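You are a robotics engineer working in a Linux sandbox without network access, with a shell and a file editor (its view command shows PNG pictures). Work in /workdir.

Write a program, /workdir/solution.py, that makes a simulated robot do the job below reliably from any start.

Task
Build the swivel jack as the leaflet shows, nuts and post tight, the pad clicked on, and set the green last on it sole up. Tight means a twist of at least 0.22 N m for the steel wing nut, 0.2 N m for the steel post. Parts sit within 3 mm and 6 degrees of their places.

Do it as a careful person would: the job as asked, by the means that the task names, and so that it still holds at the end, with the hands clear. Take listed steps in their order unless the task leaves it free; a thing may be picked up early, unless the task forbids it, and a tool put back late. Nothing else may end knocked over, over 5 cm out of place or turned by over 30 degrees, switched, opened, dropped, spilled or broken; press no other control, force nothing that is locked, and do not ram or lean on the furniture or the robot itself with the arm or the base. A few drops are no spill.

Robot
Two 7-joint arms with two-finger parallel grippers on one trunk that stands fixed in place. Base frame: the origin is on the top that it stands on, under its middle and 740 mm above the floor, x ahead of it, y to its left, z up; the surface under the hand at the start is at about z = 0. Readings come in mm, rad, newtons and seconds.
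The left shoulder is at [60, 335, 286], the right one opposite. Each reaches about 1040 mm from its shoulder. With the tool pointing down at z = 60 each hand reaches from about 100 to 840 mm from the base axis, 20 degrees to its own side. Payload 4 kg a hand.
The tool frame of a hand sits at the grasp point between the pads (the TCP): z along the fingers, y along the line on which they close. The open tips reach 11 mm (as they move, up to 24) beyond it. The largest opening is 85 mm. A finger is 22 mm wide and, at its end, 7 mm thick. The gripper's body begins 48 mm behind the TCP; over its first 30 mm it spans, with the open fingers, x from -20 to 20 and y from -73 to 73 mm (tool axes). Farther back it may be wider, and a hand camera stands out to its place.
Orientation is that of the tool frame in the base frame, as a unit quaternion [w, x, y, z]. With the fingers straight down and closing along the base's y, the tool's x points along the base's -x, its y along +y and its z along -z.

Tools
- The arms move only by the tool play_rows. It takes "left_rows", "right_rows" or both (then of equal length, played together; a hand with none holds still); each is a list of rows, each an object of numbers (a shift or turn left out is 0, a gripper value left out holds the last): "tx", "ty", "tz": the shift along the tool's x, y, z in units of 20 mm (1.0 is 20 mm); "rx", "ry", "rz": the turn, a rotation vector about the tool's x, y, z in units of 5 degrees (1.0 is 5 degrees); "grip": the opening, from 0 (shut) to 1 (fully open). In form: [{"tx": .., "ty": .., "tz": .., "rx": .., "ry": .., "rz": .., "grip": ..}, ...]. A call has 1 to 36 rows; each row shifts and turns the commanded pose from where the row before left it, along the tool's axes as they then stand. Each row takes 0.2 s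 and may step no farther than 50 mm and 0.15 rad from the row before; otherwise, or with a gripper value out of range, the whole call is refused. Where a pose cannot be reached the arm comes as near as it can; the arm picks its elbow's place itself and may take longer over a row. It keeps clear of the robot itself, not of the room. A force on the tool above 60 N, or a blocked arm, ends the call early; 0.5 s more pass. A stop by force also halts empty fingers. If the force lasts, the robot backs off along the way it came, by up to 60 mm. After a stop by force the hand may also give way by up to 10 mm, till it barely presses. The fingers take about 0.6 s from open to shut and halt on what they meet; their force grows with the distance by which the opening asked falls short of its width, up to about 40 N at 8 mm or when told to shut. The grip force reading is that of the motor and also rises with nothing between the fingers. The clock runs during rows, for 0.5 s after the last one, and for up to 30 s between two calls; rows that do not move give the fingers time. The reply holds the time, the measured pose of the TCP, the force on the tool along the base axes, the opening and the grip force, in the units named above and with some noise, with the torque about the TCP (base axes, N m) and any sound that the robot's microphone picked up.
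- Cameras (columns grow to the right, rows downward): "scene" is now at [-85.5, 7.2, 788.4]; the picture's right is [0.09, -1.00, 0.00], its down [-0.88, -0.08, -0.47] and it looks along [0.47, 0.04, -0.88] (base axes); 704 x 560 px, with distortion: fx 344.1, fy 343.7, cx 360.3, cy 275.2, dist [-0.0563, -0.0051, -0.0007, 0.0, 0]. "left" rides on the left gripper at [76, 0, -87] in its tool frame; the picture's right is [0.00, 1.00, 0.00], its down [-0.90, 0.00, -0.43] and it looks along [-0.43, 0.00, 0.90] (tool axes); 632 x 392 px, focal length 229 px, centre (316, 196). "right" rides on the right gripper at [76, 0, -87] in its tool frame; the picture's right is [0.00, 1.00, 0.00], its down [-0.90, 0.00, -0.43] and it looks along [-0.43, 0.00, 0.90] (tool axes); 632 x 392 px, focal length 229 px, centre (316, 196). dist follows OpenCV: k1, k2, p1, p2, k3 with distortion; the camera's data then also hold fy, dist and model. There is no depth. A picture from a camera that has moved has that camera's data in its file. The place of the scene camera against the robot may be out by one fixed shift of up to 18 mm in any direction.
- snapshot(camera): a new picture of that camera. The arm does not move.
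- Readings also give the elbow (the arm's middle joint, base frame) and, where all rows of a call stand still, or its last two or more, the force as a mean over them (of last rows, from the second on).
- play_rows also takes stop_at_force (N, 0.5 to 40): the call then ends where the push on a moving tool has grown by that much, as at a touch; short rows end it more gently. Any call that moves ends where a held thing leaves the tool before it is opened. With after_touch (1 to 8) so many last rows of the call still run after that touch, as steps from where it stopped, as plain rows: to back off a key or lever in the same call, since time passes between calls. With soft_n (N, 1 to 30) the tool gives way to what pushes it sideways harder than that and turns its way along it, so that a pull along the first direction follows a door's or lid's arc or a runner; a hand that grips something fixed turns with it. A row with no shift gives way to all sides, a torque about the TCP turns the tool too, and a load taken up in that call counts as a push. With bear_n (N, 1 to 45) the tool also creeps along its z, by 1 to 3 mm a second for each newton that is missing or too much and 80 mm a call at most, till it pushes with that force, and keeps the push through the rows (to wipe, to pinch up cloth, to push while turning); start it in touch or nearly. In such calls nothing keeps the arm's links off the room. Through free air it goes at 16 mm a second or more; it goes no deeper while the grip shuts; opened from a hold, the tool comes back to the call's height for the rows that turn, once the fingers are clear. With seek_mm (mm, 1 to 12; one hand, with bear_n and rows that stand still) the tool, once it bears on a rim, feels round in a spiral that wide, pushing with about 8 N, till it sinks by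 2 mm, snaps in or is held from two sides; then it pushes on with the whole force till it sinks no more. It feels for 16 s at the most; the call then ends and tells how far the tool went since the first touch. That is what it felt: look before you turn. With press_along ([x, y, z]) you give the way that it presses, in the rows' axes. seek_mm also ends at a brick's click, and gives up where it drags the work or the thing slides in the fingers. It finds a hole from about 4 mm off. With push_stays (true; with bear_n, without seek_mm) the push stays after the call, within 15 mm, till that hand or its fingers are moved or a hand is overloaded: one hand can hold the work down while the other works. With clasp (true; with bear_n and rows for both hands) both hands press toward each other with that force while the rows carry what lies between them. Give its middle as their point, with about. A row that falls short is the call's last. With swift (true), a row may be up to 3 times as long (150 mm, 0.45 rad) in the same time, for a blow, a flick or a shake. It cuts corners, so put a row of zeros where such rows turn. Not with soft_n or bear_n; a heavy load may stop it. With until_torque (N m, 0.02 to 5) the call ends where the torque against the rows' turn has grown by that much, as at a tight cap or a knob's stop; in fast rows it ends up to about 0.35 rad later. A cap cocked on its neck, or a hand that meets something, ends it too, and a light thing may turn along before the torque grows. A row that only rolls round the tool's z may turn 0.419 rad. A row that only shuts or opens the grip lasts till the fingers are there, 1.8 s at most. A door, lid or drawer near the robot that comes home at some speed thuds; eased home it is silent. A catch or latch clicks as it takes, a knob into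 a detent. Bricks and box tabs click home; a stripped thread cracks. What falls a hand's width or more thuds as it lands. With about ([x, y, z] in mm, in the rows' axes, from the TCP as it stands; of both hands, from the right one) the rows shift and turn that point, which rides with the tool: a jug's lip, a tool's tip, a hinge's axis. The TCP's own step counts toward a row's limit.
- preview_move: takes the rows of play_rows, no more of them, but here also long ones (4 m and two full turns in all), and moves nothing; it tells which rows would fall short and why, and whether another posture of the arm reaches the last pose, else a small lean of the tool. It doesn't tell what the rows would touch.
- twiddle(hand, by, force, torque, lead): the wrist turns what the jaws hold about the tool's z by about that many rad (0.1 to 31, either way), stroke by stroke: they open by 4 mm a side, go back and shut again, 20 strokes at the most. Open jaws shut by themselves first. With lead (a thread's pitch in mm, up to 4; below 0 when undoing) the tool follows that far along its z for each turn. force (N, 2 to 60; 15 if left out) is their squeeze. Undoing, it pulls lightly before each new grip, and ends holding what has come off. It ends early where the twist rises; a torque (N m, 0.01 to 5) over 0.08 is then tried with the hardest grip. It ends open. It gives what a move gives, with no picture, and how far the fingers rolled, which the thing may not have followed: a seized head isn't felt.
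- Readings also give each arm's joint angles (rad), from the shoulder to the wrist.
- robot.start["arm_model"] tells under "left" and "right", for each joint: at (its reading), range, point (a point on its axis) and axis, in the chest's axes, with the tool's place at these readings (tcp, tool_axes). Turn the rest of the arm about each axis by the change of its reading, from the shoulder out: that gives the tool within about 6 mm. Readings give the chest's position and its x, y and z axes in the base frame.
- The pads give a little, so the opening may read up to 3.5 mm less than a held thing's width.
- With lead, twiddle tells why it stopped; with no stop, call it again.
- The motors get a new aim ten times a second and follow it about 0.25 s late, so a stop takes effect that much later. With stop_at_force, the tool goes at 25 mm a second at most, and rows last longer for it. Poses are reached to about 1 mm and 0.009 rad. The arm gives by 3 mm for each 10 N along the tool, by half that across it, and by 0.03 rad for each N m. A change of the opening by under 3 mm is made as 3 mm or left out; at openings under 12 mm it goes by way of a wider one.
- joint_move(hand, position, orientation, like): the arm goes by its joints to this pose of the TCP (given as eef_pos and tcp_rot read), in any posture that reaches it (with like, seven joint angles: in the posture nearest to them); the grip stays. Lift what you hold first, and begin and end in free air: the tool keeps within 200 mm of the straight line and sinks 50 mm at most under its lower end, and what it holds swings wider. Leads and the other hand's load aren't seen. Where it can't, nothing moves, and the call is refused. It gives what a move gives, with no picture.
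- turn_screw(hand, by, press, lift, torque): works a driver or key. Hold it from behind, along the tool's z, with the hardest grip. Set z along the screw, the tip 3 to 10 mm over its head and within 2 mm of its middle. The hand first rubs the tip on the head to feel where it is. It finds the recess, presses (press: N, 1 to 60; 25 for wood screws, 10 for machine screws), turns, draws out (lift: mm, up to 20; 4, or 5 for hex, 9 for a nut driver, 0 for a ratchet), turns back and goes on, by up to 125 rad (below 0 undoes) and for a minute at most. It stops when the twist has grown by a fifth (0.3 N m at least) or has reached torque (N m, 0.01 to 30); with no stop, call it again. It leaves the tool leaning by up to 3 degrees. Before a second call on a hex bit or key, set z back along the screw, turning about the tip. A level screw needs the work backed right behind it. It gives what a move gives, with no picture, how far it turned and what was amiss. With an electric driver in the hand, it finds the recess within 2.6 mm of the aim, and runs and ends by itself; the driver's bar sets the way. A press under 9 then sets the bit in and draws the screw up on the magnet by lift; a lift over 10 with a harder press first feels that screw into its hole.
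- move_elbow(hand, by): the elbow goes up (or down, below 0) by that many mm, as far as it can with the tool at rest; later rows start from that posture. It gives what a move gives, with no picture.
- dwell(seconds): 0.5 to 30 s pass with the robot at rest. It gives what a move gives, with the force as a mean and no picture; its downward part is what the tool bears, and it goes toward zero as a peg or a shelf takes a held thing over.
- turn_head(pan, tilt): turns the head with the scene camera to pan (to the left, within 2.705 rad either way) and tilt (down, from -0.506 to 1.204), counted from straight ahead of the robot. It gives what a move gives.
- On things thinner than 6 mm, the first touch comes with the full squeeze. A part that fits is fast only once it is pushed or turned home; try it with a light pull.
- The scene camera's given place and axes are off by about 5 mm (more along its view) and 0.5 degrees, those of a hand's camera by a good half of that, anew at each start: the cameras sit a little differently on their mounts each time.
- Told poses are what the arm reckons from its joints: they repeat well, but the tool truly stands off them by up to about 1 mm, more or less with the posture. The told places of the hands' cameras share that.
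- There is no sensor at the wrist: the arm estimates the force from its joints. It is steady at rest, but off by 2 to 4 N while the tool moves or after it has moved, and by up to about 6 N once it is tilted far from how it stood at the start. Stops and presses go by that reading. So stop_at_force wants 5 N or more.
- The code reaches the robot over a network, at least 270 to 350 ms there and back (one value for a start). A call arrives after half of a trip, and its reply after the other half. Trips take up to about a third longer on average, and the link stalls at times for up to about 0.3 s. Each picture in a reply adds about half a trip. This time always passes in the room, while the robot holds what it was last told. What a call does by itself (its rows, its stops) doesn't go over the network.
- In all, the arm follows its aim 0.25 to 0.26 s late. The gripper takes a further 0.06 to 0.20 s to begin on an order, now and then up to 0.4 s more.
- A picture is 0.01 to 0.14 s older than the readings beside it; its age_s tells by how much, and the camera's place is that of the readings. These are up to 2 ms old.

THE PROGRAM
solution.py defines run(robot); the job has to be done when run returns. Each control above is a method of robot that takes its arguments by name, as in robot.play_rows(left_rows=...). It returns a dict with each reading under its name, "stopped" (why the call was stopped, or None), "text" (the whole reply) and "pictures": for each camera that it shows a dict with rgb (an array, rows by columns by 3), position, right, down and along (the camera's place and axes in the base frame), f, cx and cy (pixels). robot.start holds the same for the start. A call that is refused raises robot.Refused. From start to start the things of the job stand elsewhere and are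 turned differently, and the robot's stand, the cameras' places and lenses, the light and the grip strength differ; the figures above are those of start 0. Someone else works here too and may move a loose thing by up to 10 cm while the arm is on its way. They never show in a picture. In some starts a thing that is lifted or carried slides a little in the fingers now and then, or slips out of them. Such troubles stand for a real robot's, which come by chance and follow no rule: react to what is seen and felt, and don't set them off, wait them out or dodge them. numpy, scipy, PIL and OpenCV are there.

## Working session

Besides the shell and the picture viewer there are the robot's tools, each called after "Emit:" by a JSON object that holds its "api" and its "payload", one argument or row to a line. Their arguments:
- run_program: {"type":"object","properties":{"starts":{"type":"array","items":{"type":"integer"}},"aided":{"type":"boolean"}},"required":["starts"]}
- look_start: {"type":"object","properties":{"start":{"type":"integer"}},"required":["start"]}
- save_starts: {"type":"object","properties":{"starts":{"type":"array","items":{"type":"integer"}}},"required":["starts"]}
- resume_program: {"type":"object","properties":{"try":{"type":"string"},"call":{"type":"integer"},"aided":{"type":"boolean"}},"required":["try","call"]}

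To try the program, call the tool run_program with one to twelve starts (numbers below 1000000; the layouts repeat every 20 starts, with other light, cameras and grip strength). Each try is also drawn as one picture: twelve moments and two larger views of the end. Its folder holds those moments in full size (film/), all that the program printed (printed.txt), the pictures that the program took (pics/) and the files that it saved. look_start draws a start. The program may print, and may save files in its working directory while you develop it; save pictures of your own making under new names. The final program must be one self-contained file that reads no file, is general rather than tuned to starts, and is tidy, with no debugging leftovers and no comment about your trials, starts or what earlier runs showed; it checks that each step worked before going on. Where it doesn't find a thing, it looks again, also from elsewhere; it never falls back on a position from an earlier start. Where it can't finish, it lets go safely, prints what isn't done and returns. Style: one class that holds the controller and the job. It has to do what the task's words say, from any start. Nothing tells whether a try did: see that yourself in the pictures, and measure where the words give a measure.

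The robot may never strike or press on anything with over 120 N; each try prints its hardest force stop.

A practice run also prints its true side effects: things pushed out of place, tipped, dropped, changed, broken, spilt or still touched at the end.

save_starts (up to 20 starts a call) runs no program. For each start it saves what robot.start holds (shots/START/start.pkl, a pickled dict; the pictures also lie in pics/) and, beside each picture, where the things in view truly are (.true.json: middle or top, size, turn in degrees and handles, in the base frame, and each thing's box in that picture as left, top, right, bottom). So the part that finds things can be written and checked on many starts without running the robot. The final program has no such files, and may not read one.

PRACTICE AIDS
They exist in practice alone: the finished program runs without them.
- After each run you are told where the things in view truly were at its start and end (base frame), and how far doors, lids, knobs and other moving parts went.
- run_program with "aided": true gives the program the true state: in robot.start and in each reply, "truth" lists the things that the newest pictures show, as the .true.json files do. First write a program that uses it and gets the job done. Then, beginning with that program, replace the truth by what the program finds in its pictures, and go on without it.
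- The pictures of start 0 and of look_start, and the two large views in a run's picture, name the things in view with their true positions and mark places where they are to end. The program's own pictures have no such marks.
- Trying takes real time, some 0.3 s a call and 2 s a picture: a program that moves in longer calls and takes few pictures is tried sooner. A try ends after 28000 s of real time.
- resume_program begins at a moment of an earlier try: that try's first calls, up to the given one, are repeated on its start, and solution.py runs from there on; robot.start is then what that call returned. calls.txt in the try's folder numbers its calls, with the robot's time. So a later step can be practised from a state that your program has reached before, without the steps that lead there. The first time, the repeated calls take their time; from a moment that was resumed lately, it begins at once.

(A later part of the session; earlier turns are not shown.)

```bash
cd /workdir; sed -n 331,600p src/i_put.py; cat src/k_build.py src/z_run.py
```

```text
    def let_go(self, hand, rise):
        thing = self.held[hand]
        thing.T = self.settled(thing.shape, self.levelled(thing.shape, self.tool(hand) @ thing.in_hand))
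        thing.hand, thing.views, self.held[hand] = None, [], None
        self.set_opening(hand, thing.width + 9)
        if abs(self.aimed[hand][2, 1]) > 0.6:  # one finger is under the thing
            self.glide(hand, drawn_up(self.aimed[hand], 45), 4)
        self.rise(hand, rise)

    def lift(self, hand, by):
        """Lifts what the hand holds, or lets go of it if it turns out to be stuck fast."""
        start = self.aimed[hand]
        if self.glide(hand, shifted(start, by * UP), 5, stop_at_force=14):
            if self.holding(hand) and self.height_over(hand, start) < 10:
                self.glide(hand, start, 5)
                self.let_go(hand, 30)
            self.rise(hand, by, 5)

    def seated(self, thing, hand, T):
        """Looks, if need be from another side, whether the thing sits at T, and if so counts it as built."""
        shape, thing.on_bed = thing.shape, inverse(self.bed.T) @ T
        for again in (False, True):
            view = self.look_at(hand, T[:3, 3], distance=200 + shape.radius) if again else self.look(hand)
            if view is not None:
                thing.built = True
                self.refit_bed(view)
                self.refit(view, thing)
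                support = edge_support(shape, thing.T, [view], self.obstacles(thing))
                thing.built = support > (0.24 if thing.name == "washer" else 0.12) and shows_colour(shape, thing.T, view)
                if thing.built:
                    return True
        return False

    def complete(self, hand, place, goal):
        """Fixes the held thing in its place, lets go and checks it. If that fails, the hand may still hold it."""
        thing = self.held[hand]
        seat = goal @ thing.in_hand
        if not place.fix(hand, place, goal):
            self.lift(hand, place.entry + 15)
            return False
        turn = spin(yaw_between(goal, self.tool(hand)))
        self.let_go(hand, place.entry - place.drop + 45)
        return not place.on or place.finish(thing, hand, pose(seat[:3, 3], (turn @ seat)[:3, :3]))

    def deliver(self, hand, seat, place):
        """Takes the held thing to the place and puts it there, from another side if the first does not serve."""
        thing = self.held[hand]
        for _ in range(place.tries):
            goal = self.aim(hand, place, seat)
            if goal is not None:
                seat = goal @ thing.in_hand
                if slant_of(goal) > place.slant + 5:
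                    break
                if self.complete(hand, place, goal):
                    return True
                if place.fine:
                    break
            if not self.holding(hand):
                break
            grip = inverse(thing.in_hand)
            self.shun(hand, seat @ grip)
            seat = (self.landing(hand, thing, place, grip, thing.width, self.tool(hand)) or (0, seat))[1]
        return False

    def perch(self, hand, thing, place):
        """Looks for the thing anywhere on the shaft or thread of its place. Returns its pose, or None."""
        shape, landing = thing.shape, self.landing(hand, thing, place, thing.grip, thing.width, self.tool(hand))
        if not landing or not self.travel(hand, self.hover(hand, landing[1] @ thing.grip, place.entry + 40),
                                          opening=thing.width + 18):
            return None
        view = self.look(hand)
        self.refit_bed(view)
        place.on.T = self.bed.T @ getattr(place.on, "on_bed", np.eye(4))
        others, yaws = self.obstacles(), range(0, place.keyed or shape.period or 1, 360 if place.keyed else 10)
        poses = [shifted(place.seats()[0] @ spin(yaw), z * UP) for yaw in yaws for z in range(0, place.entry + 3, 2)]
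        poses = sorted(poses, key=lambda T: -edge_support(shape, T, [view], others))[:4]
        poses = [fit(shape, T, [view], (0.5, 0.5, 1.5, 3, 3, 5), (3, 2, 2), others) for T in poses]
        T = max(poses, key=lambda T: edge_support(shape, T, [view], others))
        return T if edge_support(shape, T, [view], others) > 0.24 and shows_colour(shape, T, view) else None

    def rescue(self, hand, thing, place):
        """Goes on with a thing that has left the fingers over its place and has stayed on its shaft or thread."""
        for _ in range(3):
            if self.held[hand] or np.linalg.norm((thing.T - place.seats()[0])[:2, 3]) > 25:
                break
            self.forget(thing)
            T = self.perch(hand, thing, place)
            if T is None:
                break
            self.things.append(thing)
            seat = place.seats()[0]
            thing.T, height = T, T[2, 3] - seat[2, 3]
            seats = [seat @ spin(yaw_between(seat, T) + yaw) for yaw in range(0, 360, thing.shape.period or 15)]
            if height < 3 and not place.sweep:
                if place.finish(thing, hand, seats[0]):
                    return True
                continue
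            goal = min((seat @ thing.grip for seat in seats), key=lambda goal: abs(
                winding(hand, goal) - place.sweep / 2) + 30 * strain_at(hand, goal))
            at = shifted(goal, max(height, place.drop) * UP)
            if self.go(hand, shifted(at, 40 * UP), [at]) and not self.glide(hand, at, 5, stop_at_force=9):
                self.set_opening(hand, 0)
                if abs(self.width(hand) - thing.width) < 4:
                    self.note_held(hand, thing, inverse(thing.grip), self.look(hand))
                    if self.complete(hand, place, goal):
                        return True
                    continue
            self.set_opening(hand, thing.width + 18)
            self.rise(hand, 50)
        if thing.hand is None:
            self.forget(thing)
        return False

    def put_down(self, hand):
        """Sets what the hand holds, if anything, on a free spot of the board, about as it hangs in the hand."""
        askew, thing = not self.holding(hand), self.held[hand]
        if thing is None:
            return
        shape, erect = thing.shape, upright(self.tool(hand)) @ thing.in_hand
        rests = [self.levelled(shape, T) for T in (self.tool(hand) @ thing.in_hand, erect)]
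        T = next((T for T in rests if slant_of(T @ inverse(thing.in_hand)) < 60), erect)
        if askew:  # it may hang a good deal lower than it was gripped
            self.rise(hand, 30)
            thing.in_hand = inverse(self.tool(hand)) @ T
        for spot, turn in product(self.free_spots(thing), (0, yaw_between(T, thing.T))):
            seat = self.settled(shape, pose(spot) @ spin(turn) @ pose(turn=T[:3, :3]) @ pose(-shape.middle))
            goal = seat @ inverse(thing.in_hand)
            if clearance(shape, shifted(seat, 3 * UP), self.obstacles(), 1) > 0 and self.travel(
                    hand, self.hover(hand, goal, 25), [goal]):
                break
        lowest = apply(self.tool(hand) @ thing.in_hand, thing.shape.corners)[:, 2].min()
        self.glide(hand, shifted(self.aimed[hand], -(lowest + 30 * askew) * UP), 4, stop_at_force=7)
        self.let_go(hand, 60)

    def pinches(self, thing):
        """Ways to close the fingers on the thing's body just anyhow, as (cost, hand, the tool's pose, width)."""
        points, body = apply(thing.T, thing.shape.skin), apply(thing.T, thing.shape.solids[0].corners.mean(0))
        for yaw, lean, aside in product(range(0, 360, 15), (0, 12, -12, 28, -28), (0, 7, -7)):
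            T = shifted(pointing_down(yaw, lean), body) @ pose((aside, 0, -17))
            local = apply(inverse(T), points)
            sides = np.percentile(local[np.abs(local[:, 0]) < 13, 1], (0, 100))
            T, width = T @ pose((0, sides.mean(), 0)), np.ptp(sides)
            if width < FULLY_OPEN - 10:
                tips = apply(T, box((-11, 11), (-width / 2 - 12, 0, width / 2 + 12), (finger_tip(0.7 * width),)))
                lift = (self.floor_under(tips, 1) + 0.5 - tips[:, 2]).max()
                depth = body[2] + 3.5 - apply(T, (-aside, 0, finger_tip(width)))[2] - lift
                for hand in HANDS if depth > 1 else ():
                    at = shifted(T, lift * UP)
                    cost = width / 6 + 20 / depth + abs(lean) / 20 + abs(aside) / 8 + overwound(hand, at)
                    yield cost + strain_at(hand, at, shifted(at, 60 * UP)) + 2 * self.wariness(hand, at), hand, at, width

    def shift(self, thing):
        """Takes a thing that no proper grip serves from whichever side there is room, and lays it on a free spot."""
        options = ((hand, at, width) for cost, hand, at, width in sorted(self.pinches(thing), key=lambda way: way[0])
                   if cost < np.inf and self.fits_at(hand, at, width + 10, self.obstacles()))
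        for hand, at, width in islice(options, 8):
            self.make_way(hand)
            self.shun(hand, at)
            if self.travel(hand, self.hover(hand, at, 50), [at], width + 10):
                self.descend(hand, at, width + 10)
                self.set_opening(hand, 0)
                if self.width(hand) > 2.5:
                    self.note_held(hand, thing, inverse(self.tool(hand)) @ thing.T, self.look(hand))
                else:
                    self.empty.append(apply(thing.T, thing.shape.middle))
                self.lift(hand, 40)
                self.put_down(hand)
                return

    # ------------------------------------------------------------ places

    def place(self, seats, **more):
        """Where a part can go: its seats, the turn between alike ones (0: any), and how it is put there."""
        usual = dict(on=None, keyed=0, entry=0, drop=0, slant=51, sweep=0, fine=False, tries=3, sight=self.sight,
                     fix=self.slide_in, finish=self.seated)
        return Record(seats=seats, **{**usual, **more})

    def place_on(self, base, x, y, z, entry, offset=np.eye(4), **more):
        """A place over a point of a built part, z above the bed's underside, reached `entry` below first touch."""
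        def seats():
            return [pose((*apply(base.T, (x, y, 0))[:2], self.bed.T[2, 3] + z), self.bed.T[:3, :3]) @ offset]
        return self.place(seats, on=base, entry=entry, **more)

    def thread_tip(self, base, *at):
        T = base.T @ pose(at)
        return Record(name="thread", shape=THREAD_TIP, T=T, on_bed=inverse(self.bed.T) @ T)

    def free_spots(self, thing):
        """A few spots on the board with room around them for the thing and a hand, and last its own."""
        shape, others, apart = thing.shape, self.obstacles(thing)[2:], []
        spots = [apply(self.bed.T, (x, y, 0)) for x in range(-330, 331, 30) for y in range(-45, 166, 30)]
        spots = [(min(np.linalg.norm((apply(T, other.skin) - spot)[:, :2], axis=1).min() for other, T in others), spot)
                 for spot in spots if np.allclose(self.floor_under(spot + turned((shape.radius + 12, 0))), BOARD_TOP, atol=2)]
        spots.sort(key=lambda pair: np.linalg.norm(pair[1][:2] - (380, 0)) / 12 - min(pair[0], shape.radius + 55))
        for room, spot in spots:
            if len(apart) < 4 and room > shape.radius + 12 and all(np.linalg.norm(spot - other) > 80 for other in apart):
                apart.append(spot)
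        return [*apart, apply(thing.T, shape.middle)]

    def leading_to(self, place, thing, poses):
        """Those of the poses from which the thing could be taken to the place with little trouble."""
        actual, rated = thing.T, []
        for T in poses:
            thing.T = T
            rated += [(plan.cost, T) for plan in islice(self.plans(thing, place), 1)]
        thing.T = actual
        return [T for cost, T in rated if cost < min(cost for cost, _ in rated) + 1.5]

    def resting_places(self, thing, place):
        """Places on the board from which the thing is easier to take: standing, about to tip upright, or lying."""
        shape, spots, now = thing.shape, self.free_spots(thing), self.aliases(thing)[0]
        hinge, fallen = spin(heading(-now[2, :3]) * bool(shape.period))[:3, 1], tilt_of(now) > 45

        def laid(turn, span):
            return self.leading_to(place, thing, [self.settled(shape, pose(spot, (0, 0, yaw)) @ turn @ pose(-shape.middle))
                                                  for yaw in range(0, span, 30 if span < 360 else 45) for spot in spots])
        standing = laid(np.eye(4), shape.period or 1) if shape.leans else []
        for lean in shape.leans[:None if fallen else 1] if standing else ():
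            seats = [self.settled(shape, T @ pose(turn=lean * hinge)) for T in standing]
            leaning = dict(drop=10 if shape.edge_holds else 3, slant=67) if lean else {}
            place = self.place(seats.copy, keyed=shape.period, fix=self.set_down, **leaning)
            yield place
        if fallen:
            level = pose(turn=LYING) if tilt_of(now) > 150 else self.levelled(shape, now)
            seats = laid(spin(-heading(level[:3, 2])) @ pose(turn=level[:3, :3]), 360)
            if seats:
                yield self.place(seats.copy, keyed=360, drop=2, fix=self.set_down)

    def fetch(self, name, place, near):
        """Picks up a part of that name in a grip that suits the place, by way of the board if no one grip serves."""
        stuck = False
        for _ in range(12):
            for hand in HANDS:
                self.put_down(hand)
            thing = self.loose(name, near)
            for target in chain([place], self.resting_places(thing, place)):
                plan = self.approach(thing, target)
                if plan or not self.knows(thing):
                    break
            if plan and self.take(thing, plan):
                if target is place:
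                    return thing, plan
                self.deliver(plan.hand, plan.seat, target)
                stuck = False
            elif self.knows(thing) and thing.hand is None:
                if stuck:
                    self.shift(thing)
                self.forget(thing)
                stuck = not stuck
            near = apply(thing.T, thing.shape.middle)
        raise RuntimeError(f"the {name} could not be picked up")

    def fit_part(self, name, place):
        """Fetches a part of that name and puts it in its place."""
        near = None
        for _ in range(5):
            thing, plan = self.fetch(name, place, near)
            if self.deliver(plan.hand, plan.seat, place) or self.rescue(plan.hand, thing, place):
                return thing
            near = apply(thing.T, thing.shape.middle)
        raise RuntimeError(f"the {name} could not be put in its place")

    def meeting_place(self):
        """In the air between the arms, with the last on its side and its sole toward the right hand."""
        seats = [pose((450, y, 300), (-90, 0, 0)) @ spin(yaw) @ pose((45, 0, -55)) for y in (90, 20, 160) for yaw in (0, 180)]
        return self.place(lambda: seats, keyed=360, drop=50, slant=180)

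    def hand_over(self, plan, place):
        """Passes the last to the other hand, which takes it by the sole. Returns the seat for that grip, or None."""
        giver, taker, thing = plan.hand, partner(plan.hand), self.held[plan.hand]
        if not self.travel(giver, plan.seat @ inverse(thing.in_hand)) or not self.holding(giver):
            return None
        views = [self.look(giver)]
        T = fit(thing.shape, self.tool(giver) @ thing.in_hand, views, (3, 3, 3, 3, 3, 3), (8, 6, 4, 3, 2))
        options = []
        for yaw in (0, 180):
            grip = pose((-28, 0, 14), (0, 0, yaw))
            landing = self.landing(taker, thing, place, grip, WAIST, T @ grip)
            if landing:
                options.append((landing[0] + strain_at(taker, T @ grip) + overwound(taker, T @ grip), grip, landing[1]))
        if not options:
            return None
        _, grip, seat = min(options, key=lambda option: option[0])
        if not self.travel(taker, T @ grip @ pose((0, 0, -80)), [T @ grip], FULLY_OPEN):
            return None
        T = fit(thing.shape, T, [*views, self.look(taker)], (3, 3, 3, 3, 3, 3), (8, 6, 4, 3, 2))
        self.glide(taker, T @ grip, 5, stop_at_force=10)
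        self.set_opening(taker, 0)
        if abs(self.width(taker) - WAIST) > 8:
            self.set_opening(taker, FULLY_OPEN)
            self.glide(taker, self.aimed[taker] @ pose((0, 0, -80)))
            return None
        self.held[giver] = None
        self.note_held(taker, thing, inverse(self.tool(taker)) @ T, self.look(taker))
        self.set_opening(giver, FULLY_OPEN)
        self.glide(giver, self.aimed[giver] @ pose((0, 0, -70)))
        T = fit(thing.shape, T, [self.look(giver)], (3, 3, 0.7, 1.5, 1.5, 1.5), (8, 6, 4, 3, 2), axes=T[:3, :3])
        self.note_held(taker, thing, inverse(self.tool(taker)) @ T, self.look(taker))
        self.park(giver)
        return seat

    def sight_last(self, hand, place, goal):
        """The last hides the jack from its own hand's camera, so the other hand looks at both from two sides."""
        last, pin, views = self.held[hand], place.on, []
        for yaws in ([45, 55, 65], [95, 85, 105]):
            view = self.look_at(partner(hand), apply(pin.T, (0, 0, 70)), yaws, 240, (-70, -55))
            if view and self.refit_bed(view):
                self.refit(view, pin)
                view.pin = pin.T
                views.append(view)
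            elif view:
                self.find_bed_again(partner(hand))
        self.make_way(hand)
        for view in views:
            view.T = shifted(view.T, (pin.T - view.pin)[:3, 3])
        shape, tool, sole = last.shape, self.tool(hand), self.look(hand)
        others = [*self.obstacles(), (hand_shape(WAIST).in_view, tool)]
        poses = [fit(shape, tool @ pose(turn=(0, pivot, 0)) @ last.in_hand, [*views, sole], (5, 1, 5, 1, 8, 1),
                     (10, 7, 5, 4, 3, 2, 2), others, tool[:3, :3]) for pivot in (0, 6, -6, 12, -12, 20, -20)]
        T = max(poses, key=lambda T: edge_support(shape, T, views, others))
        T = fit(shape, T, views, (2, 2, 0.3, 0.01, 0.01, 0.01), (3, 2, 2), others)
        seen = edge_support(shape, T, views, others) > 0.2
        if seen:
            last.in_hand = inverse(tool) @ T
        return seen

    def ease_on(self, hand, place, goal):
        """Lowers the last onto its pin without feeling for it, since a push would swing it round in the fingers."""
        self.lower(hand, goal, place.entry, -0.7, 8)
        return self.height_over(hand, goal) < 11 and self.holding(hand)

    def rests_on_jack(self, last, hand, T):
        """Looks whether the last has stayed as it was set. It is not touched again once it has been let go."""
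        view = self.look_at(hand, apply(T, last.shape.middle), distance=300) or self.look(hand)
        last.T = fit(last.shape, T, [view], (3, 3, 1.5, 1.5, 1.5, 3), (8, 6, 4, 3, 2))
        if max(gap(last.T, T)) > 6 or self.likeness(last.shape, last.T, [view], ()) < last.shape.least:
            raise RuntimeError("the last was not seen to sit on the jack")
        last.built, last.on_bed = True, inverse(self.bed.T) @ last.T
        return True

    def set_last(self, place):
        near = None
        for _ in range(3):
            thing, plan = self.fetch("last", self.meeting_place(), near)
            seat = self.hand_over(plan, place)
            if seat is not None and self.deliver(partner(plan.hand), seat, place):
                return thing
            near = apply(thing.T, thing.shape.middle)
        raise RuntimeError("the last could not be set on the jack")

    def build(self):
        """The leaflet's steps, in its order."""
        self.survey()
        bed, screwed = self.bed, dict(slant=1, sweep=180, drop=7.5, fine=True, fix=self.screw_on)
        self.fit_part("index block", self.place_on(bed, INDEX, 0, 10, 12, keyed=180))
        foot = self.fit_part("spindle foot", self.place_on(bed, SPINDLE, 0, 10, 24, keyed=180))
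        studs = [self.thread_tip(bed, SPINDLE, y, STUD_TOP) for y in (-STUD, STUD)]
        for stud in studs:
            self.fit_part("washer", self.place_on(stud, 0, 0, 20, 13, drop=6.5, fine=True, fix=self.start_in))
        for stud in studs:
            self.fit_part("wing nut", self.place_on(stud, 0, 0, 24, 9, **screwed))
        self.fit_part("bearing ring", self.place_on(foot, 0, 0, 28, 39))
        arm = self.fit_part("swivel arm", self.place_on(foot, 0, 0, 36, 31, keyed=360))
        self.fit_part("collar", self.place_on(foot, 0, 0, 50, 17))
        self.fit_part("index pin", self.place_on(arm, INDEX - SPINDLE, 0, 20, 30, drop=20, fix=self.start_in,
                                                 finish=self.lock_arm))
        post = self.fit_part("post", self.place_on(self.thread_tip(foot, 0, 0, SPINDLE_TOP), 0, 0, 58, 8, **screwed))
        pin = self.fit_part("brass pin", self.place_on(post, 0, 0, 72, 14, fine=True))
        for name, z in (("sleeve", 50), ("spacer", 108), ("spacer", 118), ("saddle", 128)):
            saddle = self.fit_part(name, self.place_on(arm, ROD - SPINDLE, 0, z, 138 - z))
        self.fit_part("pad", self.place_on(saddle, 0, 0, 144, 6, fine=True, finish=self.click_on))
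        sole_up = pose((-LAST_HOLE, 0, LAST_HEIGHT), (180, 0, 0))
        self.set_last(self.place_on(pin, 0, 0, 86, 28, sole_up, keyed=360, tries=10, sight=self.sight_last,
                                    fix=self.ease_on, finish=self.rests_on_jack))

    def work(self):
        """Does the job as far as it can, says what is left of it, and clears the hands."""
        try:
            self.build()
            print("The jack is built and the last sits on it." + " The pad was pressed but not heard to snap." * (not self.snapped))
        except Exception as trouble:
            built = [thing.name for thing in self.built()]
            left = [name for name in KINDS if built.count(name) < 1 + (name in PAIRS)]
            print(f"Stopped because {trouble}. Not fitted: {', '.join(left)}.")
        for hand in HANDS:
            self.put_down(hand)
            self.park(hand)


def run(robot):
    JackBuilder(robot).work()
```

```bash
cd /workdir; cat src/c_vis.py src/d_find.py src/e_arm.py
```

```text
# ---------------------------------------------------------------- measuring in pictures

def project(view, points):
    local = (points - view.T[:3, 3]) @ view.T[:3, :3]
    depth = np.maximum(local[..., 2:], 1.0)
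    return local[..., :2] / depth * view.f + view.centre, depth[..., 0]


def on_level(view, pixels, z):
    """Where the pixels' rays meet a level plane."""
    pixels = np.asarray(pixels, float)
    rays = np.concatenate([(pixels - view.centre) / view.f, np.ones_like(pixels[..., :1])], -1) @ view.T[:3, :3].T
    return view.T[:3, 3] + rays * (z - view.T[2, 3]) / np.minimum(rays[..., 2:], -1e-3)


def in_picture(view, points):
    pixel, depth = project(view, points)
    height, width = view.free.shape
    inside = (depth > 20) & (pixel > 3).all(-1) & (pixel < (width - 4, height - 4)).all(-1)
    pixel = np.where(inside[..., None], pixel, 0).round().astype(int)
    return inside & view.free[pixel[..., 1], pixel[..., 0]]


def hidden_by(shape, eye, points):
    hidden = np.zeros(len(points), bool)
    for piece in shape.solids:
        near = points @ piece.planes[:, :3].T + piece.planes[:, 3] + 0.15
        fall = near - (piece.planes[:, :3] @ eye + piece.planes[:, 3] + 0.15)
        t = near / np.where(np.abs(fall) < 1e-9, 1e-9, fall)
        hidden |= np.where(fall > 0, t, 0.0).max(1) < np.where(fall > 0, 1.0, t).min(1)
    return hidden


def unhidden(view, points, others):
    """Which of the points the camera sees past the fingers and the other (shape, pose) pairs."""
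    seen, eye = in_picture(view, points), view.T[:3, 3]
    low, high = np.minimum(points.min(0), eye), np.maximum(points.max(0), eye)
    for shape, T in others:
        corners = apply(T, shape.corners)
        if (corners.min(0) < high).all() and (corners.max(0) > low).all() and seen.any():
            back = inverse(T)
            seen[seen] = ~hidden_by(shape, apply(back, eye), apply(back, points[seen]))
    return seen


def visible_edges(shape, T, view, others=()):
    toward = apply(inverse(T), view.T[:3, 3]) - shape.points
    a, b = (toward * shape.first).sum(1) > 0, (toward * shape.second).sum(1) > 0
    index = np.flatnonzero((a != b) | (shape.sharp & a))
    return index[unhidden(view, apply(T, shape.points[index]), [(shape, T), *others])]


def in_the_way(shape, T, views, others):
    """Those of the others that hide some of the shape in one of the views."""
    points = apply(T, shape.skin[::5])
    ends = np.vstack([points, *(view.T[:3, 3] for view in views)])
    low, high = ends.min(0), ends.max(0)
    return [(other, place) for other, place in others for corners in [apply(place, other.corners)]
            if (corners.min(0) < high).all() and (corners.max(0) > low + 0.5).all() for back in [inverse(place)]
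            if any(hidden_by(other, apply(back, view.T[:3, 3]), apply(back, points)).any() for view in views)]


def match_edges(shape, T, view, index, reach):
    """For each edge sample, the nearest step in the picture across that edge."""
    points = apply(T, shape.points[index])
    pixel, depth = project(view, points)
    along = project(view, points + shape.tangents[index] @ T[:3, :3].T)[0] - pixel
    normal = unit(along)[:, ::-1] * (1, -1)
    offsets = np.arange(-reach - 1, reach + 1.01, 0.5)
    at = (pixel[:, None] + offsets[:, None] * normal[:, None]).astype(np.float32)
    profile = cv2.remap(view.tones, at[..., 0], at[..., 1], cv2.INTER_LINEAR, borderMode=cv2.BORDER_REPLICATE)
    slope = np.linalg.norm(profile[:, 2:] - profile[:, :-2], axis=2)
    left, mid, right = slope[:, :-2], slope[:, 1:-1], slope[:, 2:]
    strength = mid / (mid + 0.03) * ((mid >= left) & (mid >= right))
    best = np.arange(len(index)), (strength * np.exp(-0.5 * (offsets[2:-2] / (0.6 * reach)) ** 2)).argmax(1)
    left, mid, right = left[best], mid[best], right[best]
    miss = offsets[2:-2][best[1]] + 0.25 * np.clip((right - left) / np.maximum(2 * mid - left - right, 1e-6), -1, 1)
    sight = (pixel - view.centre) / view.f
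    pull = np.c_[normal, -(normal * sight).sum(1)] * (view.f / depth)[:, None] @ view.T[:3, :3].T
    return Record(points=points, pull=pull, miss=miss, strength=strength[best] ** 2,
                  length=np.minimum(np.linalg.norm(along, axis=1), 4.0))


def slopes(match, centre):
    """How the matched edges move in the picture with a shift and with a turn about the centre."""
    return np.c_[match.pull, np.radians(np.cross(match.points - centre, match.pull))]


def robust_step(J, matches, reach, prior, moved):
    miss = np.concatenate([m.miss for m in matches])
    trust = np.concatenate([m.strength * m.length for m in matches]) * 0.3
    step = np.zeros(len(moved))
    for _ in range(4):
        weighted = J.T * (trust / (1 + ((miss - J @ step) / (0.25 * reach)) ** 2))
        step = np.linalg.solve(weighted @ J + prior, weighted @ miss - prior @ moved)
    return step


def fit(shape, T, views, slack, reaches=(6, 4, 3, 2, 2), others=(), axes=np.eye(3)):
    """The pose near T whose edges match the views; slack bounds its shifts and turns along the axes."""
    frame = np.kron(np.eye(2), axes)
    prior, moved = frame @ np.diag(1 / np.square(slack)) @ frame.T, np.zeros(6)
    others = in_the_way(shape, T, views, others)
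    for reach in reaches:
        centre = apply(T, shape.middle)
        matches = [match_edges(shape, T, view, index, reach) for view in views
                   for index in [visible_edges(shape, T, view, others)] if len(index)]
        if not matches:
            break
        step = robust_step(np.vstack([slopes(m, centre) for m in matches]), matches, reach, prior, moved)
        moved += step
        T = twisted(T, step[:3], step[3:], centre)
    return T


def edge_support(shape, T, views, others=(), holes_only=False):
    """The share of the shape's visible edges that the views show, from 0 to 1. Without holes in sight, a little."""
    got = total = 0.0
    for view in views:
        index = visible_edges(shape, T, view, others)
        if holes_only:
            index = index[(shape.first[index] == shape.second[index]).all(1)]
        if len(index):
            m = match_edges(shape, T, view, index, 2)
            got += (m.length * m.strength * np.exp(-0.5 * (m.miss / 0.7) ** 2)).sum()
            total += m.length.sum()
    return (got + holes_only) / (total + 5)


def calibrate(shape, T, views):
    """How the camera truly sits on its mount, and the pose of a level thing seen in all the views."""
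    mount, moved = np.eye(4), np.zeros(12)
    prior = np.diag(1 / np.square([4, 4, 4, 0.4, 0.4, 0.4, 30, 30, 0.02, 0.01, 0.01, 10]))
    for reach in (14, 12, 10, 10, 8, 8, 6, 6, 4, 4, 3, 3, 2, 2, 2):
        blocks, matches = [], []
        for view in views:
            view.T = view.told @ mount
            index = visible_edges(shape, T, view)
            if len(index) > 20:
                matches.append(match_edges(shape, T, view, index, reach))
                own = -slopes(matches[-1], view.T[:3, 3]) @ np.kron(np.eye(2), view.T[:3, :3])
                blocks.append(np.c_[own, slopes(matches[-1], T[:3, 3])])
        step = robust_step(np.vstack(blocks), matches, reach, prior, moved)
        moved += step
        mount, T = mount @ pose(step[:3], step[3:6]), twisted(T, step[6:9], step[9:], T[:3, 3])
    for view in views:
        view.T = view.told @ mount
    return Record(mount=mount, T=T, support=edge_support(shape, T, views))


# ---------------------------------------------------------------- finding things by colour

def chroma(rgb):
    tones = np.log(cv2.GaussianBlur(rgb.astype(np.float32), (0, 0), 0.7) + 6)
    return tones[..., ::2] - tones[..., 1:2]


def wood_tint(view):
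    """The colour cast of the bench top, which fills most of a view from above."""
    rows, columns = np.nonzero(view.free[::4, ::4])
    spots = on_level(view, 4 * np.c_[columns, rows], 0)
    bench = (np.abs(spots[:, :2] - (300, 100)) < (220, 500)).all(1)
    tints = view.chroma[::4, ::4][rows[bench], columns[bench]]
    warmth = tints[:, 0] - tints[:, 1]
    return np.median(tints[warmth > np.percentile(warmth, 40)], axis=0)


def colours_of(tints):
    """The colour of each pixel, from its tint against the wood's."""
    red, blue = np.moveaxis(tints, -1, 0)
    return np.select([(red < -0.4) & (red + blue < -0.6), red < -0.27, (blue < -0.27) & (red < 0.3),
                      (red > 0.25) & (blue > -0.1 - red / 5), blue - 0.6 * red > 0.21],
                     [GREEN, TEAL, GOLD, RED, GREY], WOOD).astype(np.uint8)


def fill(canvas, pixels, value):
    outline = cv2.convexHull((np.clip(pixels, -2e4, 2e4) * 16).astype(np.int32))
    cv2.fillConvexPoly(canvas, outline, value, shift=4)


def paint(canvas, shape, T, view, corner=(0, 0), value=None):
    """Draws the shape's pieces from the back to the front, each in its colour or all in one value."""
    pieces = [(apply(T, piece.corners), piece.colour) for piece in shape.solids]
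    for points, colour in sorted(pieces, key=lambda piece: -piece[0].mean(0) @ view.T[:3, 2]):
        depth = (points - view.T[:3, 3]) @ view.T[:3, 2] - 30
        ahead = depth > 0
        share = depth[ahead, None] / (depth[ahead, None] - depth[~ahead])
        cut = points[ahead, None] + share[..., None] * (points[~ahead] - points[ahead, None])
        if ahead.any():
            pixels = project(view, np.vstack([points[ahead], cut.reshape(-1, 3)]))[0]
            fill(canvas, pixels - corner, colour if value is None else value)


def colour_match(shape, T, view, evidence, reach=0):
    """How well the shape's outline fits the evidence of its colour, and the best shift in pixels."""
    corners = apply(T, shape.corners)
    pixels = project(view, corners)[0]
    corner, size = np.floor(pixels.min(0)) - 5, np.ceil(np.ptp(pixels, axis=0)).astype(int) + 11
    if size.max() > 700:
        return 0.0, np.zeros(2)
    drawn = np.zeros(size[::-1], np.uint8)
    paint(drawn, shape, T, view, corner)
    inside, covered = (drawn == shape.colour).astype(np.float32), (drawn > 0).astype(np.uint8)
    if shape.colour == GREY:  # steel mirrors the wood except where it faces up
        top = np.full(size[::-1], 0.15, np.float32)
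        fill(top, pixels[corners[:, 2] > corners[:, 2].max() - 9 * np.sin(np.radians(tilt_of(T))) - 1] - corner, 1)
        inside *= top
    for x, y, radius, low, high in shape.holes:
        z = high if T[2, 2] > 0 else low
        if z is not None:
            fill(inside, project(view, apply(T, turned((radius, z), x=x, y=y, sides=12)))[0] - corner, 0)
    around = cv2.dilate(covered, np.ones((7, 7), np.uint8)) > covered
    stencil = (inside / max(inside.sum(), 1) - around / max(around.sum(), 1)).astype(np.float32)
    window = cv2.warpAffine(evidence, np.c_[np.eye(2), reach - corner], tuple(size + 2 * reach),
                            flags=cv2.INTER_NEAREST, borderValue=0.3)
    _, best, _, at = cv2.minMaxLoc(cv2.matchTemplate(window, stencil, cv2.TM_CCORR))
    return max(best, 0.0), np.array(at, float) - reach


def mark_plates(view, built):
    """Notes where the view shows the tops of the built plates, and where those look smooth and thus bare."""
    faces, grey = np.zeros_like(view.colours), view.tones.mean(2)
    pieces = [(apply(thing.T, piece.corners), k == 0 and thing.name in PLATES and thing.name != "index block")
              for thing in built for k, piece in enumerate(thing.shape.solids)]
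    pieces.append((apply(built[0].T, LABEL + 0.1 * UP), False))
    for number, (points, wide) in enumerate(sorted(pieces, key=lambda piece: piece[0][:, 2].max())):
        pixels, depth = project(view, points)
        if depth.min() > 30:
            fill(faces, pixels, 0)
            fill(faces, pixels[points[:, 2] > points[:, 2].max() - 1], wide * (number + 1))
    for number in np.unique(faces * view.free)[1:]:
        face = smooth = cv2.erode((view.free & (faces == number)).astype(np.uint8), np.ones((3, 3), np.uint8)) > 0
        for _ in range(3):
            trust = (smooth + 0.02 * face).astype(np.float32)
            shading = cv2.blur(grey * trust, (61, 61)) / (cv2.blur(trust, (61, 61)) + 1e-6)
            smooth = face & (np.abs(grey - shading) < 0.05)
        view.plates, view.bare = view.plates | face, view.bare | smooth


def evidence_of(view, colour, others):
    """1 where the view shows the colour, 0 where not, and a little where other things are in the way."""
    covered = (~view.free).astype(np.uint8)
    for shape, T in others:
        if shape.solids[0].colour != WOOD:
            paint(covered, shape, T, view, value=1)
    covered = (cv2.dilate(covered, np.ones((3, 3), np.uint8)) > 0) & ~view.plates
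    return np.where(covered, 0.3, (view.colours == colour) & ~view.bare).astype(np.float32)


def shows_colour(shape, T, view):
    """Whether any of the shape's colour is there. Steel may take on any colour."""
    return shape.colour == GREY or colour_match(shape, T, view, evidence_of(view, shape.colour, ()))[0] > 0.1


def blobs(view, evidence):
    """Patches of the colour, as their pixel and their area in mm2 on the bench."""
    mask = cv2.morphologyEx((evidence > 0.5).astype(np.uint8), cv2.MORPH_OPEN, np.ones((2, 2), np.uint8))
    _, _, stats, centres = cv2.connectedComponentsWithStats(cv2.dilate(mask, np.ones((3, 3), np.uint8)))
    depth = project(view, on_level(view, centres[1:], 20))[1]
    return zip(centres[1:], stats[1:, cv2.CC_STAT_AREA] * (depth / view.f) ** 2)


# ---------------------------------------------------------------- the arms and hands

SHOULDERS = {"left": np.array([60.0, 335.0, 286.0]), "right": np.array([60.0, -335.0, 286.0])}
UPPER_ARM, FOREARM, WRIST = 420.8, 314.4, 309.5
JOINT_RANGE = np.array([[-3.05, -2.19, -3.05, 0.04, -3.05, -2.04, -3.05], [3.05, 2.19, 3.05, 2.53, 3.05, 2.04, 3.05]])
CAMERA = np.array([76.0, 0.0, -87.0])
FULLY_OPEN = 85.0
GIVE = 0.3  # mm per newton along the tool
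LEANS = [0] + [side * lean for lean in (12, 24, 36, 43, 50, 66, 78, 90, 102, 114, 126) for side in (1, -1)]


def partner(hand):
    return "right" if hand == "left" else "left"


def finger_tip(width):
    """How far the tips reach beyond the TCP at this opening."""
    return np.sqrt(57.15 ** 2 - (width / 2 - 5.8) ** 2) - 32.8


@lru_cache(maxsize=None)
def hand_model(width):
    half, tip, knuckle = width / 2, finger_tip(width), 65 + width / 8.5
    finger = [(half, tip), (half + 7, tip), (half + 13, tip - 30), (half, tip - 38)]
    links = [(half + 3, tip - 38), (half + 16, tip - 28), (half + 35, tip - 40), (knuckle, -57), (knuckle, -85),
             (12, -85), (12, -60)]
    pieces = [[(x, side * y, z) for y, z in outline for x in (-thick, thick)]
              for outline, thick in ((finger, 11), (links, 20)) for side in (-1, 1)]
    pieces += [np.vstack([box((-20, 20), (-42, 42), (-47,)), turned((42, -66), (42, -160), sides=12)]),
               turned((50, -160), (50, -360), sides=12), box((44, 102), (-19, 19), (-130, -72)),
               box((-60, -30), (-28, 28), (-118, -68)), box((30, 85), (-49, 49), (-162, -124))]
    shape = model([(GREY, piece) for piece in pieces], step=9)
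    shape.in_view = Record(solids=shape.solids[:5], corners=shape.corners)
    return shape


def hand_shape(width):
    return hand_model(int(np.clip(round(width), 0, FULLY_OPEN)))


def wrist_of(T):
    return T[:3, 3] - WRIST * T[:3, 2]


def euler_pairs(M):
    """Both z-y-z angle triples of each rotation."""
    a, c = np.arctan2(M[:, 1, 2], M[:, 0, 2]), np.arctan2(M[:, 2, 1], -M[:, 2, 0])
    b = np.arccos(np.clip(M[:, 2, 2], -1, 1))
    both = np.stack([np.c_[a, b, c], np.c_[a + np.pi, -b, c + np.pi]], 1)
    return (both + np.pi) % (2 * np.pi) - np.pi


def postures(hand, T):
    """Joint angles that put the tool at T, each with a strain that grows toward limits and a low elbow."""
    span = wrist_of(T) - SHOULDERS[hand]
    length = np.linalg.norm(span)
    if not 252 < length < UPPER_ARM + FOREARM - 12:
        return np.zeros((1, 7)), np.array([np.inf])
    way, swivel = span / length, np.radians(np.arange(-60.0, 61, 15))[:, None]
    along = (UPPER_ARM ** 2 - FOREARM ** 2 + length ** 2) / (2 * length)
    high = unit(UP - way * way[2])
    out = np.cos(swivel) * high + np.sin(swivel) * np.cross(way, high)
    elbow = way * along + np.sqrt(UPPER_ARM ** 2 - along ** 2) * out
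    upper, fore, hinge = elbow / UPPER_ARM, (span - elbow) / FOREARM, np.cross(out, way)
    first, second = (np.stack([np.cross(hinge, link), hinge, link], -1) for link in (upper, fore))
    joints = np.zeros((len(swivel), 2, 2, 7))
    joints[..., :3] = euler_pairs(first)[:, :, None]
    joints[..., 3] = np.arccos(upper[0] @ fore[0])
    joints[..., 4:] = euler_pairs(second.transpose(0, 2, 1) @ (T[:3, :3] * (-1, -1, 1)))[:, None]
    side = 1 if hand == "left" else -1
    joints = joints.reshape(-1, 7) * (-side, 1, side, 1, side, 1, side)
    room = np.minimum(joints - JOINT_RANGE[0], JOINT_RANGE[1] - joints)
    strain = (10 * np.maximum(0, 0.5 - room - 0.25 * np.eye(7)[3]) ** 2).sum(1) + np.repeat(swivel ** 2, 4)
    strain += 2 * np.maximum(0, np.abs(joints[:, [2, 4]]) - 1.4).sum(1) + max(0, length - 620) / 70
    return joints, np.where(room.min(1) > 0.03, strain, np.inf)


def strain_at(hand, *poses):
    return max(postures(hand, T)[1].min() for T in poses)


def wrapped(angle):
    return (angle + 180) % 360 - 180


def yaw_between(A, B):
    """The turn about the vertical that brings A nearest to B."""
    R = B[:3, :3] @ A[:3, :3].T
    return np.degrees(np.arctan2(R[1, 0] - R[0, 1], R[0, 0] + R[1, 1]))


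def bearing(hand, T):
    return heading(wrist_of(T) - SHOULDERS[hand])


def winding(hand, T):
    """About how far the wrist is rolled from the middle of its range, where the camera faces outward."""
    return wrapped(yaw_between(pointing_down(180), T) - bearing(hand, T))


def overwound(hand, T):
    return max(0, abs(winding(hand, T)) - 140) / 15


def between(A, B, step=45.0, turn_step=8.0, yaw=None, count=None):
    """Poses from A (left out) to B on a straight line, turning by `yaw` about the vertical on the way."""
    yaw = yaw_between(A, B) if yaw is None else yaw
    rest, shift = turn_between(spin(yaw) @ A, B), B[:3, 3] - A[:3, 3]
    count = count or max(1, np.ceil(max(np.linalg.norm(shift) / step, (abs(yaw) + np.linalg.norm(rest)) / turn_step)))
    return [pose(A[:3, 3] + t * shift, (spin(t * yaw) @ A @ pose(turn=t * rest))[:3, :3])
            for t in np.arange(1, count + 1) / count]


def unwound(hand, A, B):
    """The turn about the vertical from A to B that keeps the wrist within its range."""
    short = yaw_between(A, B)
    roll = winding(hand, B) - winding(hand, A) + wrapped(bearing(hand, B) - bearing(hand, A))
    return short + 360 * round((roll - short) / 360)


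def upright(T):
    return twisted(T, 0, tip_over(T[:3, 2], -UP), T[:3, 3])


def drawn_up(T, by):
    """The tool moved up by that much, at first in the plane of its fingers so that they slip off what they flank."""
    return shifted(T, min(by, 45) * unit(UP - T[2, 1] * T[:3, 1]) + max(0, by - 45) * UP)


def course(hand, start, goal, height=0.0, detour=0.0, pace=(45.0, 8.0), erect=True):
    """A way up to the height, across and down again. Far moves are best made erect, so that the wrist can't flip."""
    high = [shifted(T, max(0, height - T[2, 3]) * UP) for T in (start, goal)]
    far, turn = gap(start, goal)
    level = [upright(T) if erect and slant_of(T) > 25 and (far > 150 or turn > 30) else T for T in high]
    outward = unit((start[:3, 3] + goal[:3, 3] - 2 * SHOULDERS[hand]) * (1, 1, 0) + (150, 0, 0))
    middle = [shifted(between(*level, yaw=unwound(hand, *level), count=2)[0], detour * outward)] * (detour > 0)
    corners, way = [start, high[0], level[0], *middle, level[1], high[1], goal], [start]
    for A, B in zip(corners, corners[1:]):
        if max(gap(A, B)) > 0.01:
            way += between(A, B, *pace, unwound(hand, A, B))
    return way


def rolled(T, angle, step=23.0):
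    """Poses that roll the tool about its own z, clockwise as seen from behind."""
    count = np.ceil(abs(angle) / step)
    return [T @ spin(angle * i / count) for i in np.arange(1, count + 1)]


def part_way(A, B, share):
    return A @ pose(share * (inverse(A) @ B)[:3, 3], share * turn_between(A, B))


def rows_through(poses):
    """The rows of play_rows that lead from the first pose through the others."""
    steps = [np.r_[(inverse(A) @ B)[:3, 3] / 20, turn_between(A, B) / 5] for A, B in zip(poses, poses[1:])]
    return [dict(zip(("tx", "ty", "tz", "rx", "ry", "rz"), step.round(5).tolist())) for step in steps]


def parked(hand, reach=410, height=290, lean=0, aside=48):
    outward = spin(aside if hand == "left" else -aside)
    return shifted(outward @ pose((reach, 0, height)) @ pointing_down(180, lean), SHOULDERS[hand] * (1, 1, 0))


def viewing(point, yaw, lean, distance):
    """The tool's pose from which its camera sees the point well clear of the fingers."""
    T = pointing_down(yaw, lean)
    return shifted(T, point - apply(T, CAMERA + distance * unit(np.array([-0.25, 0.0, 1.0]))))
```

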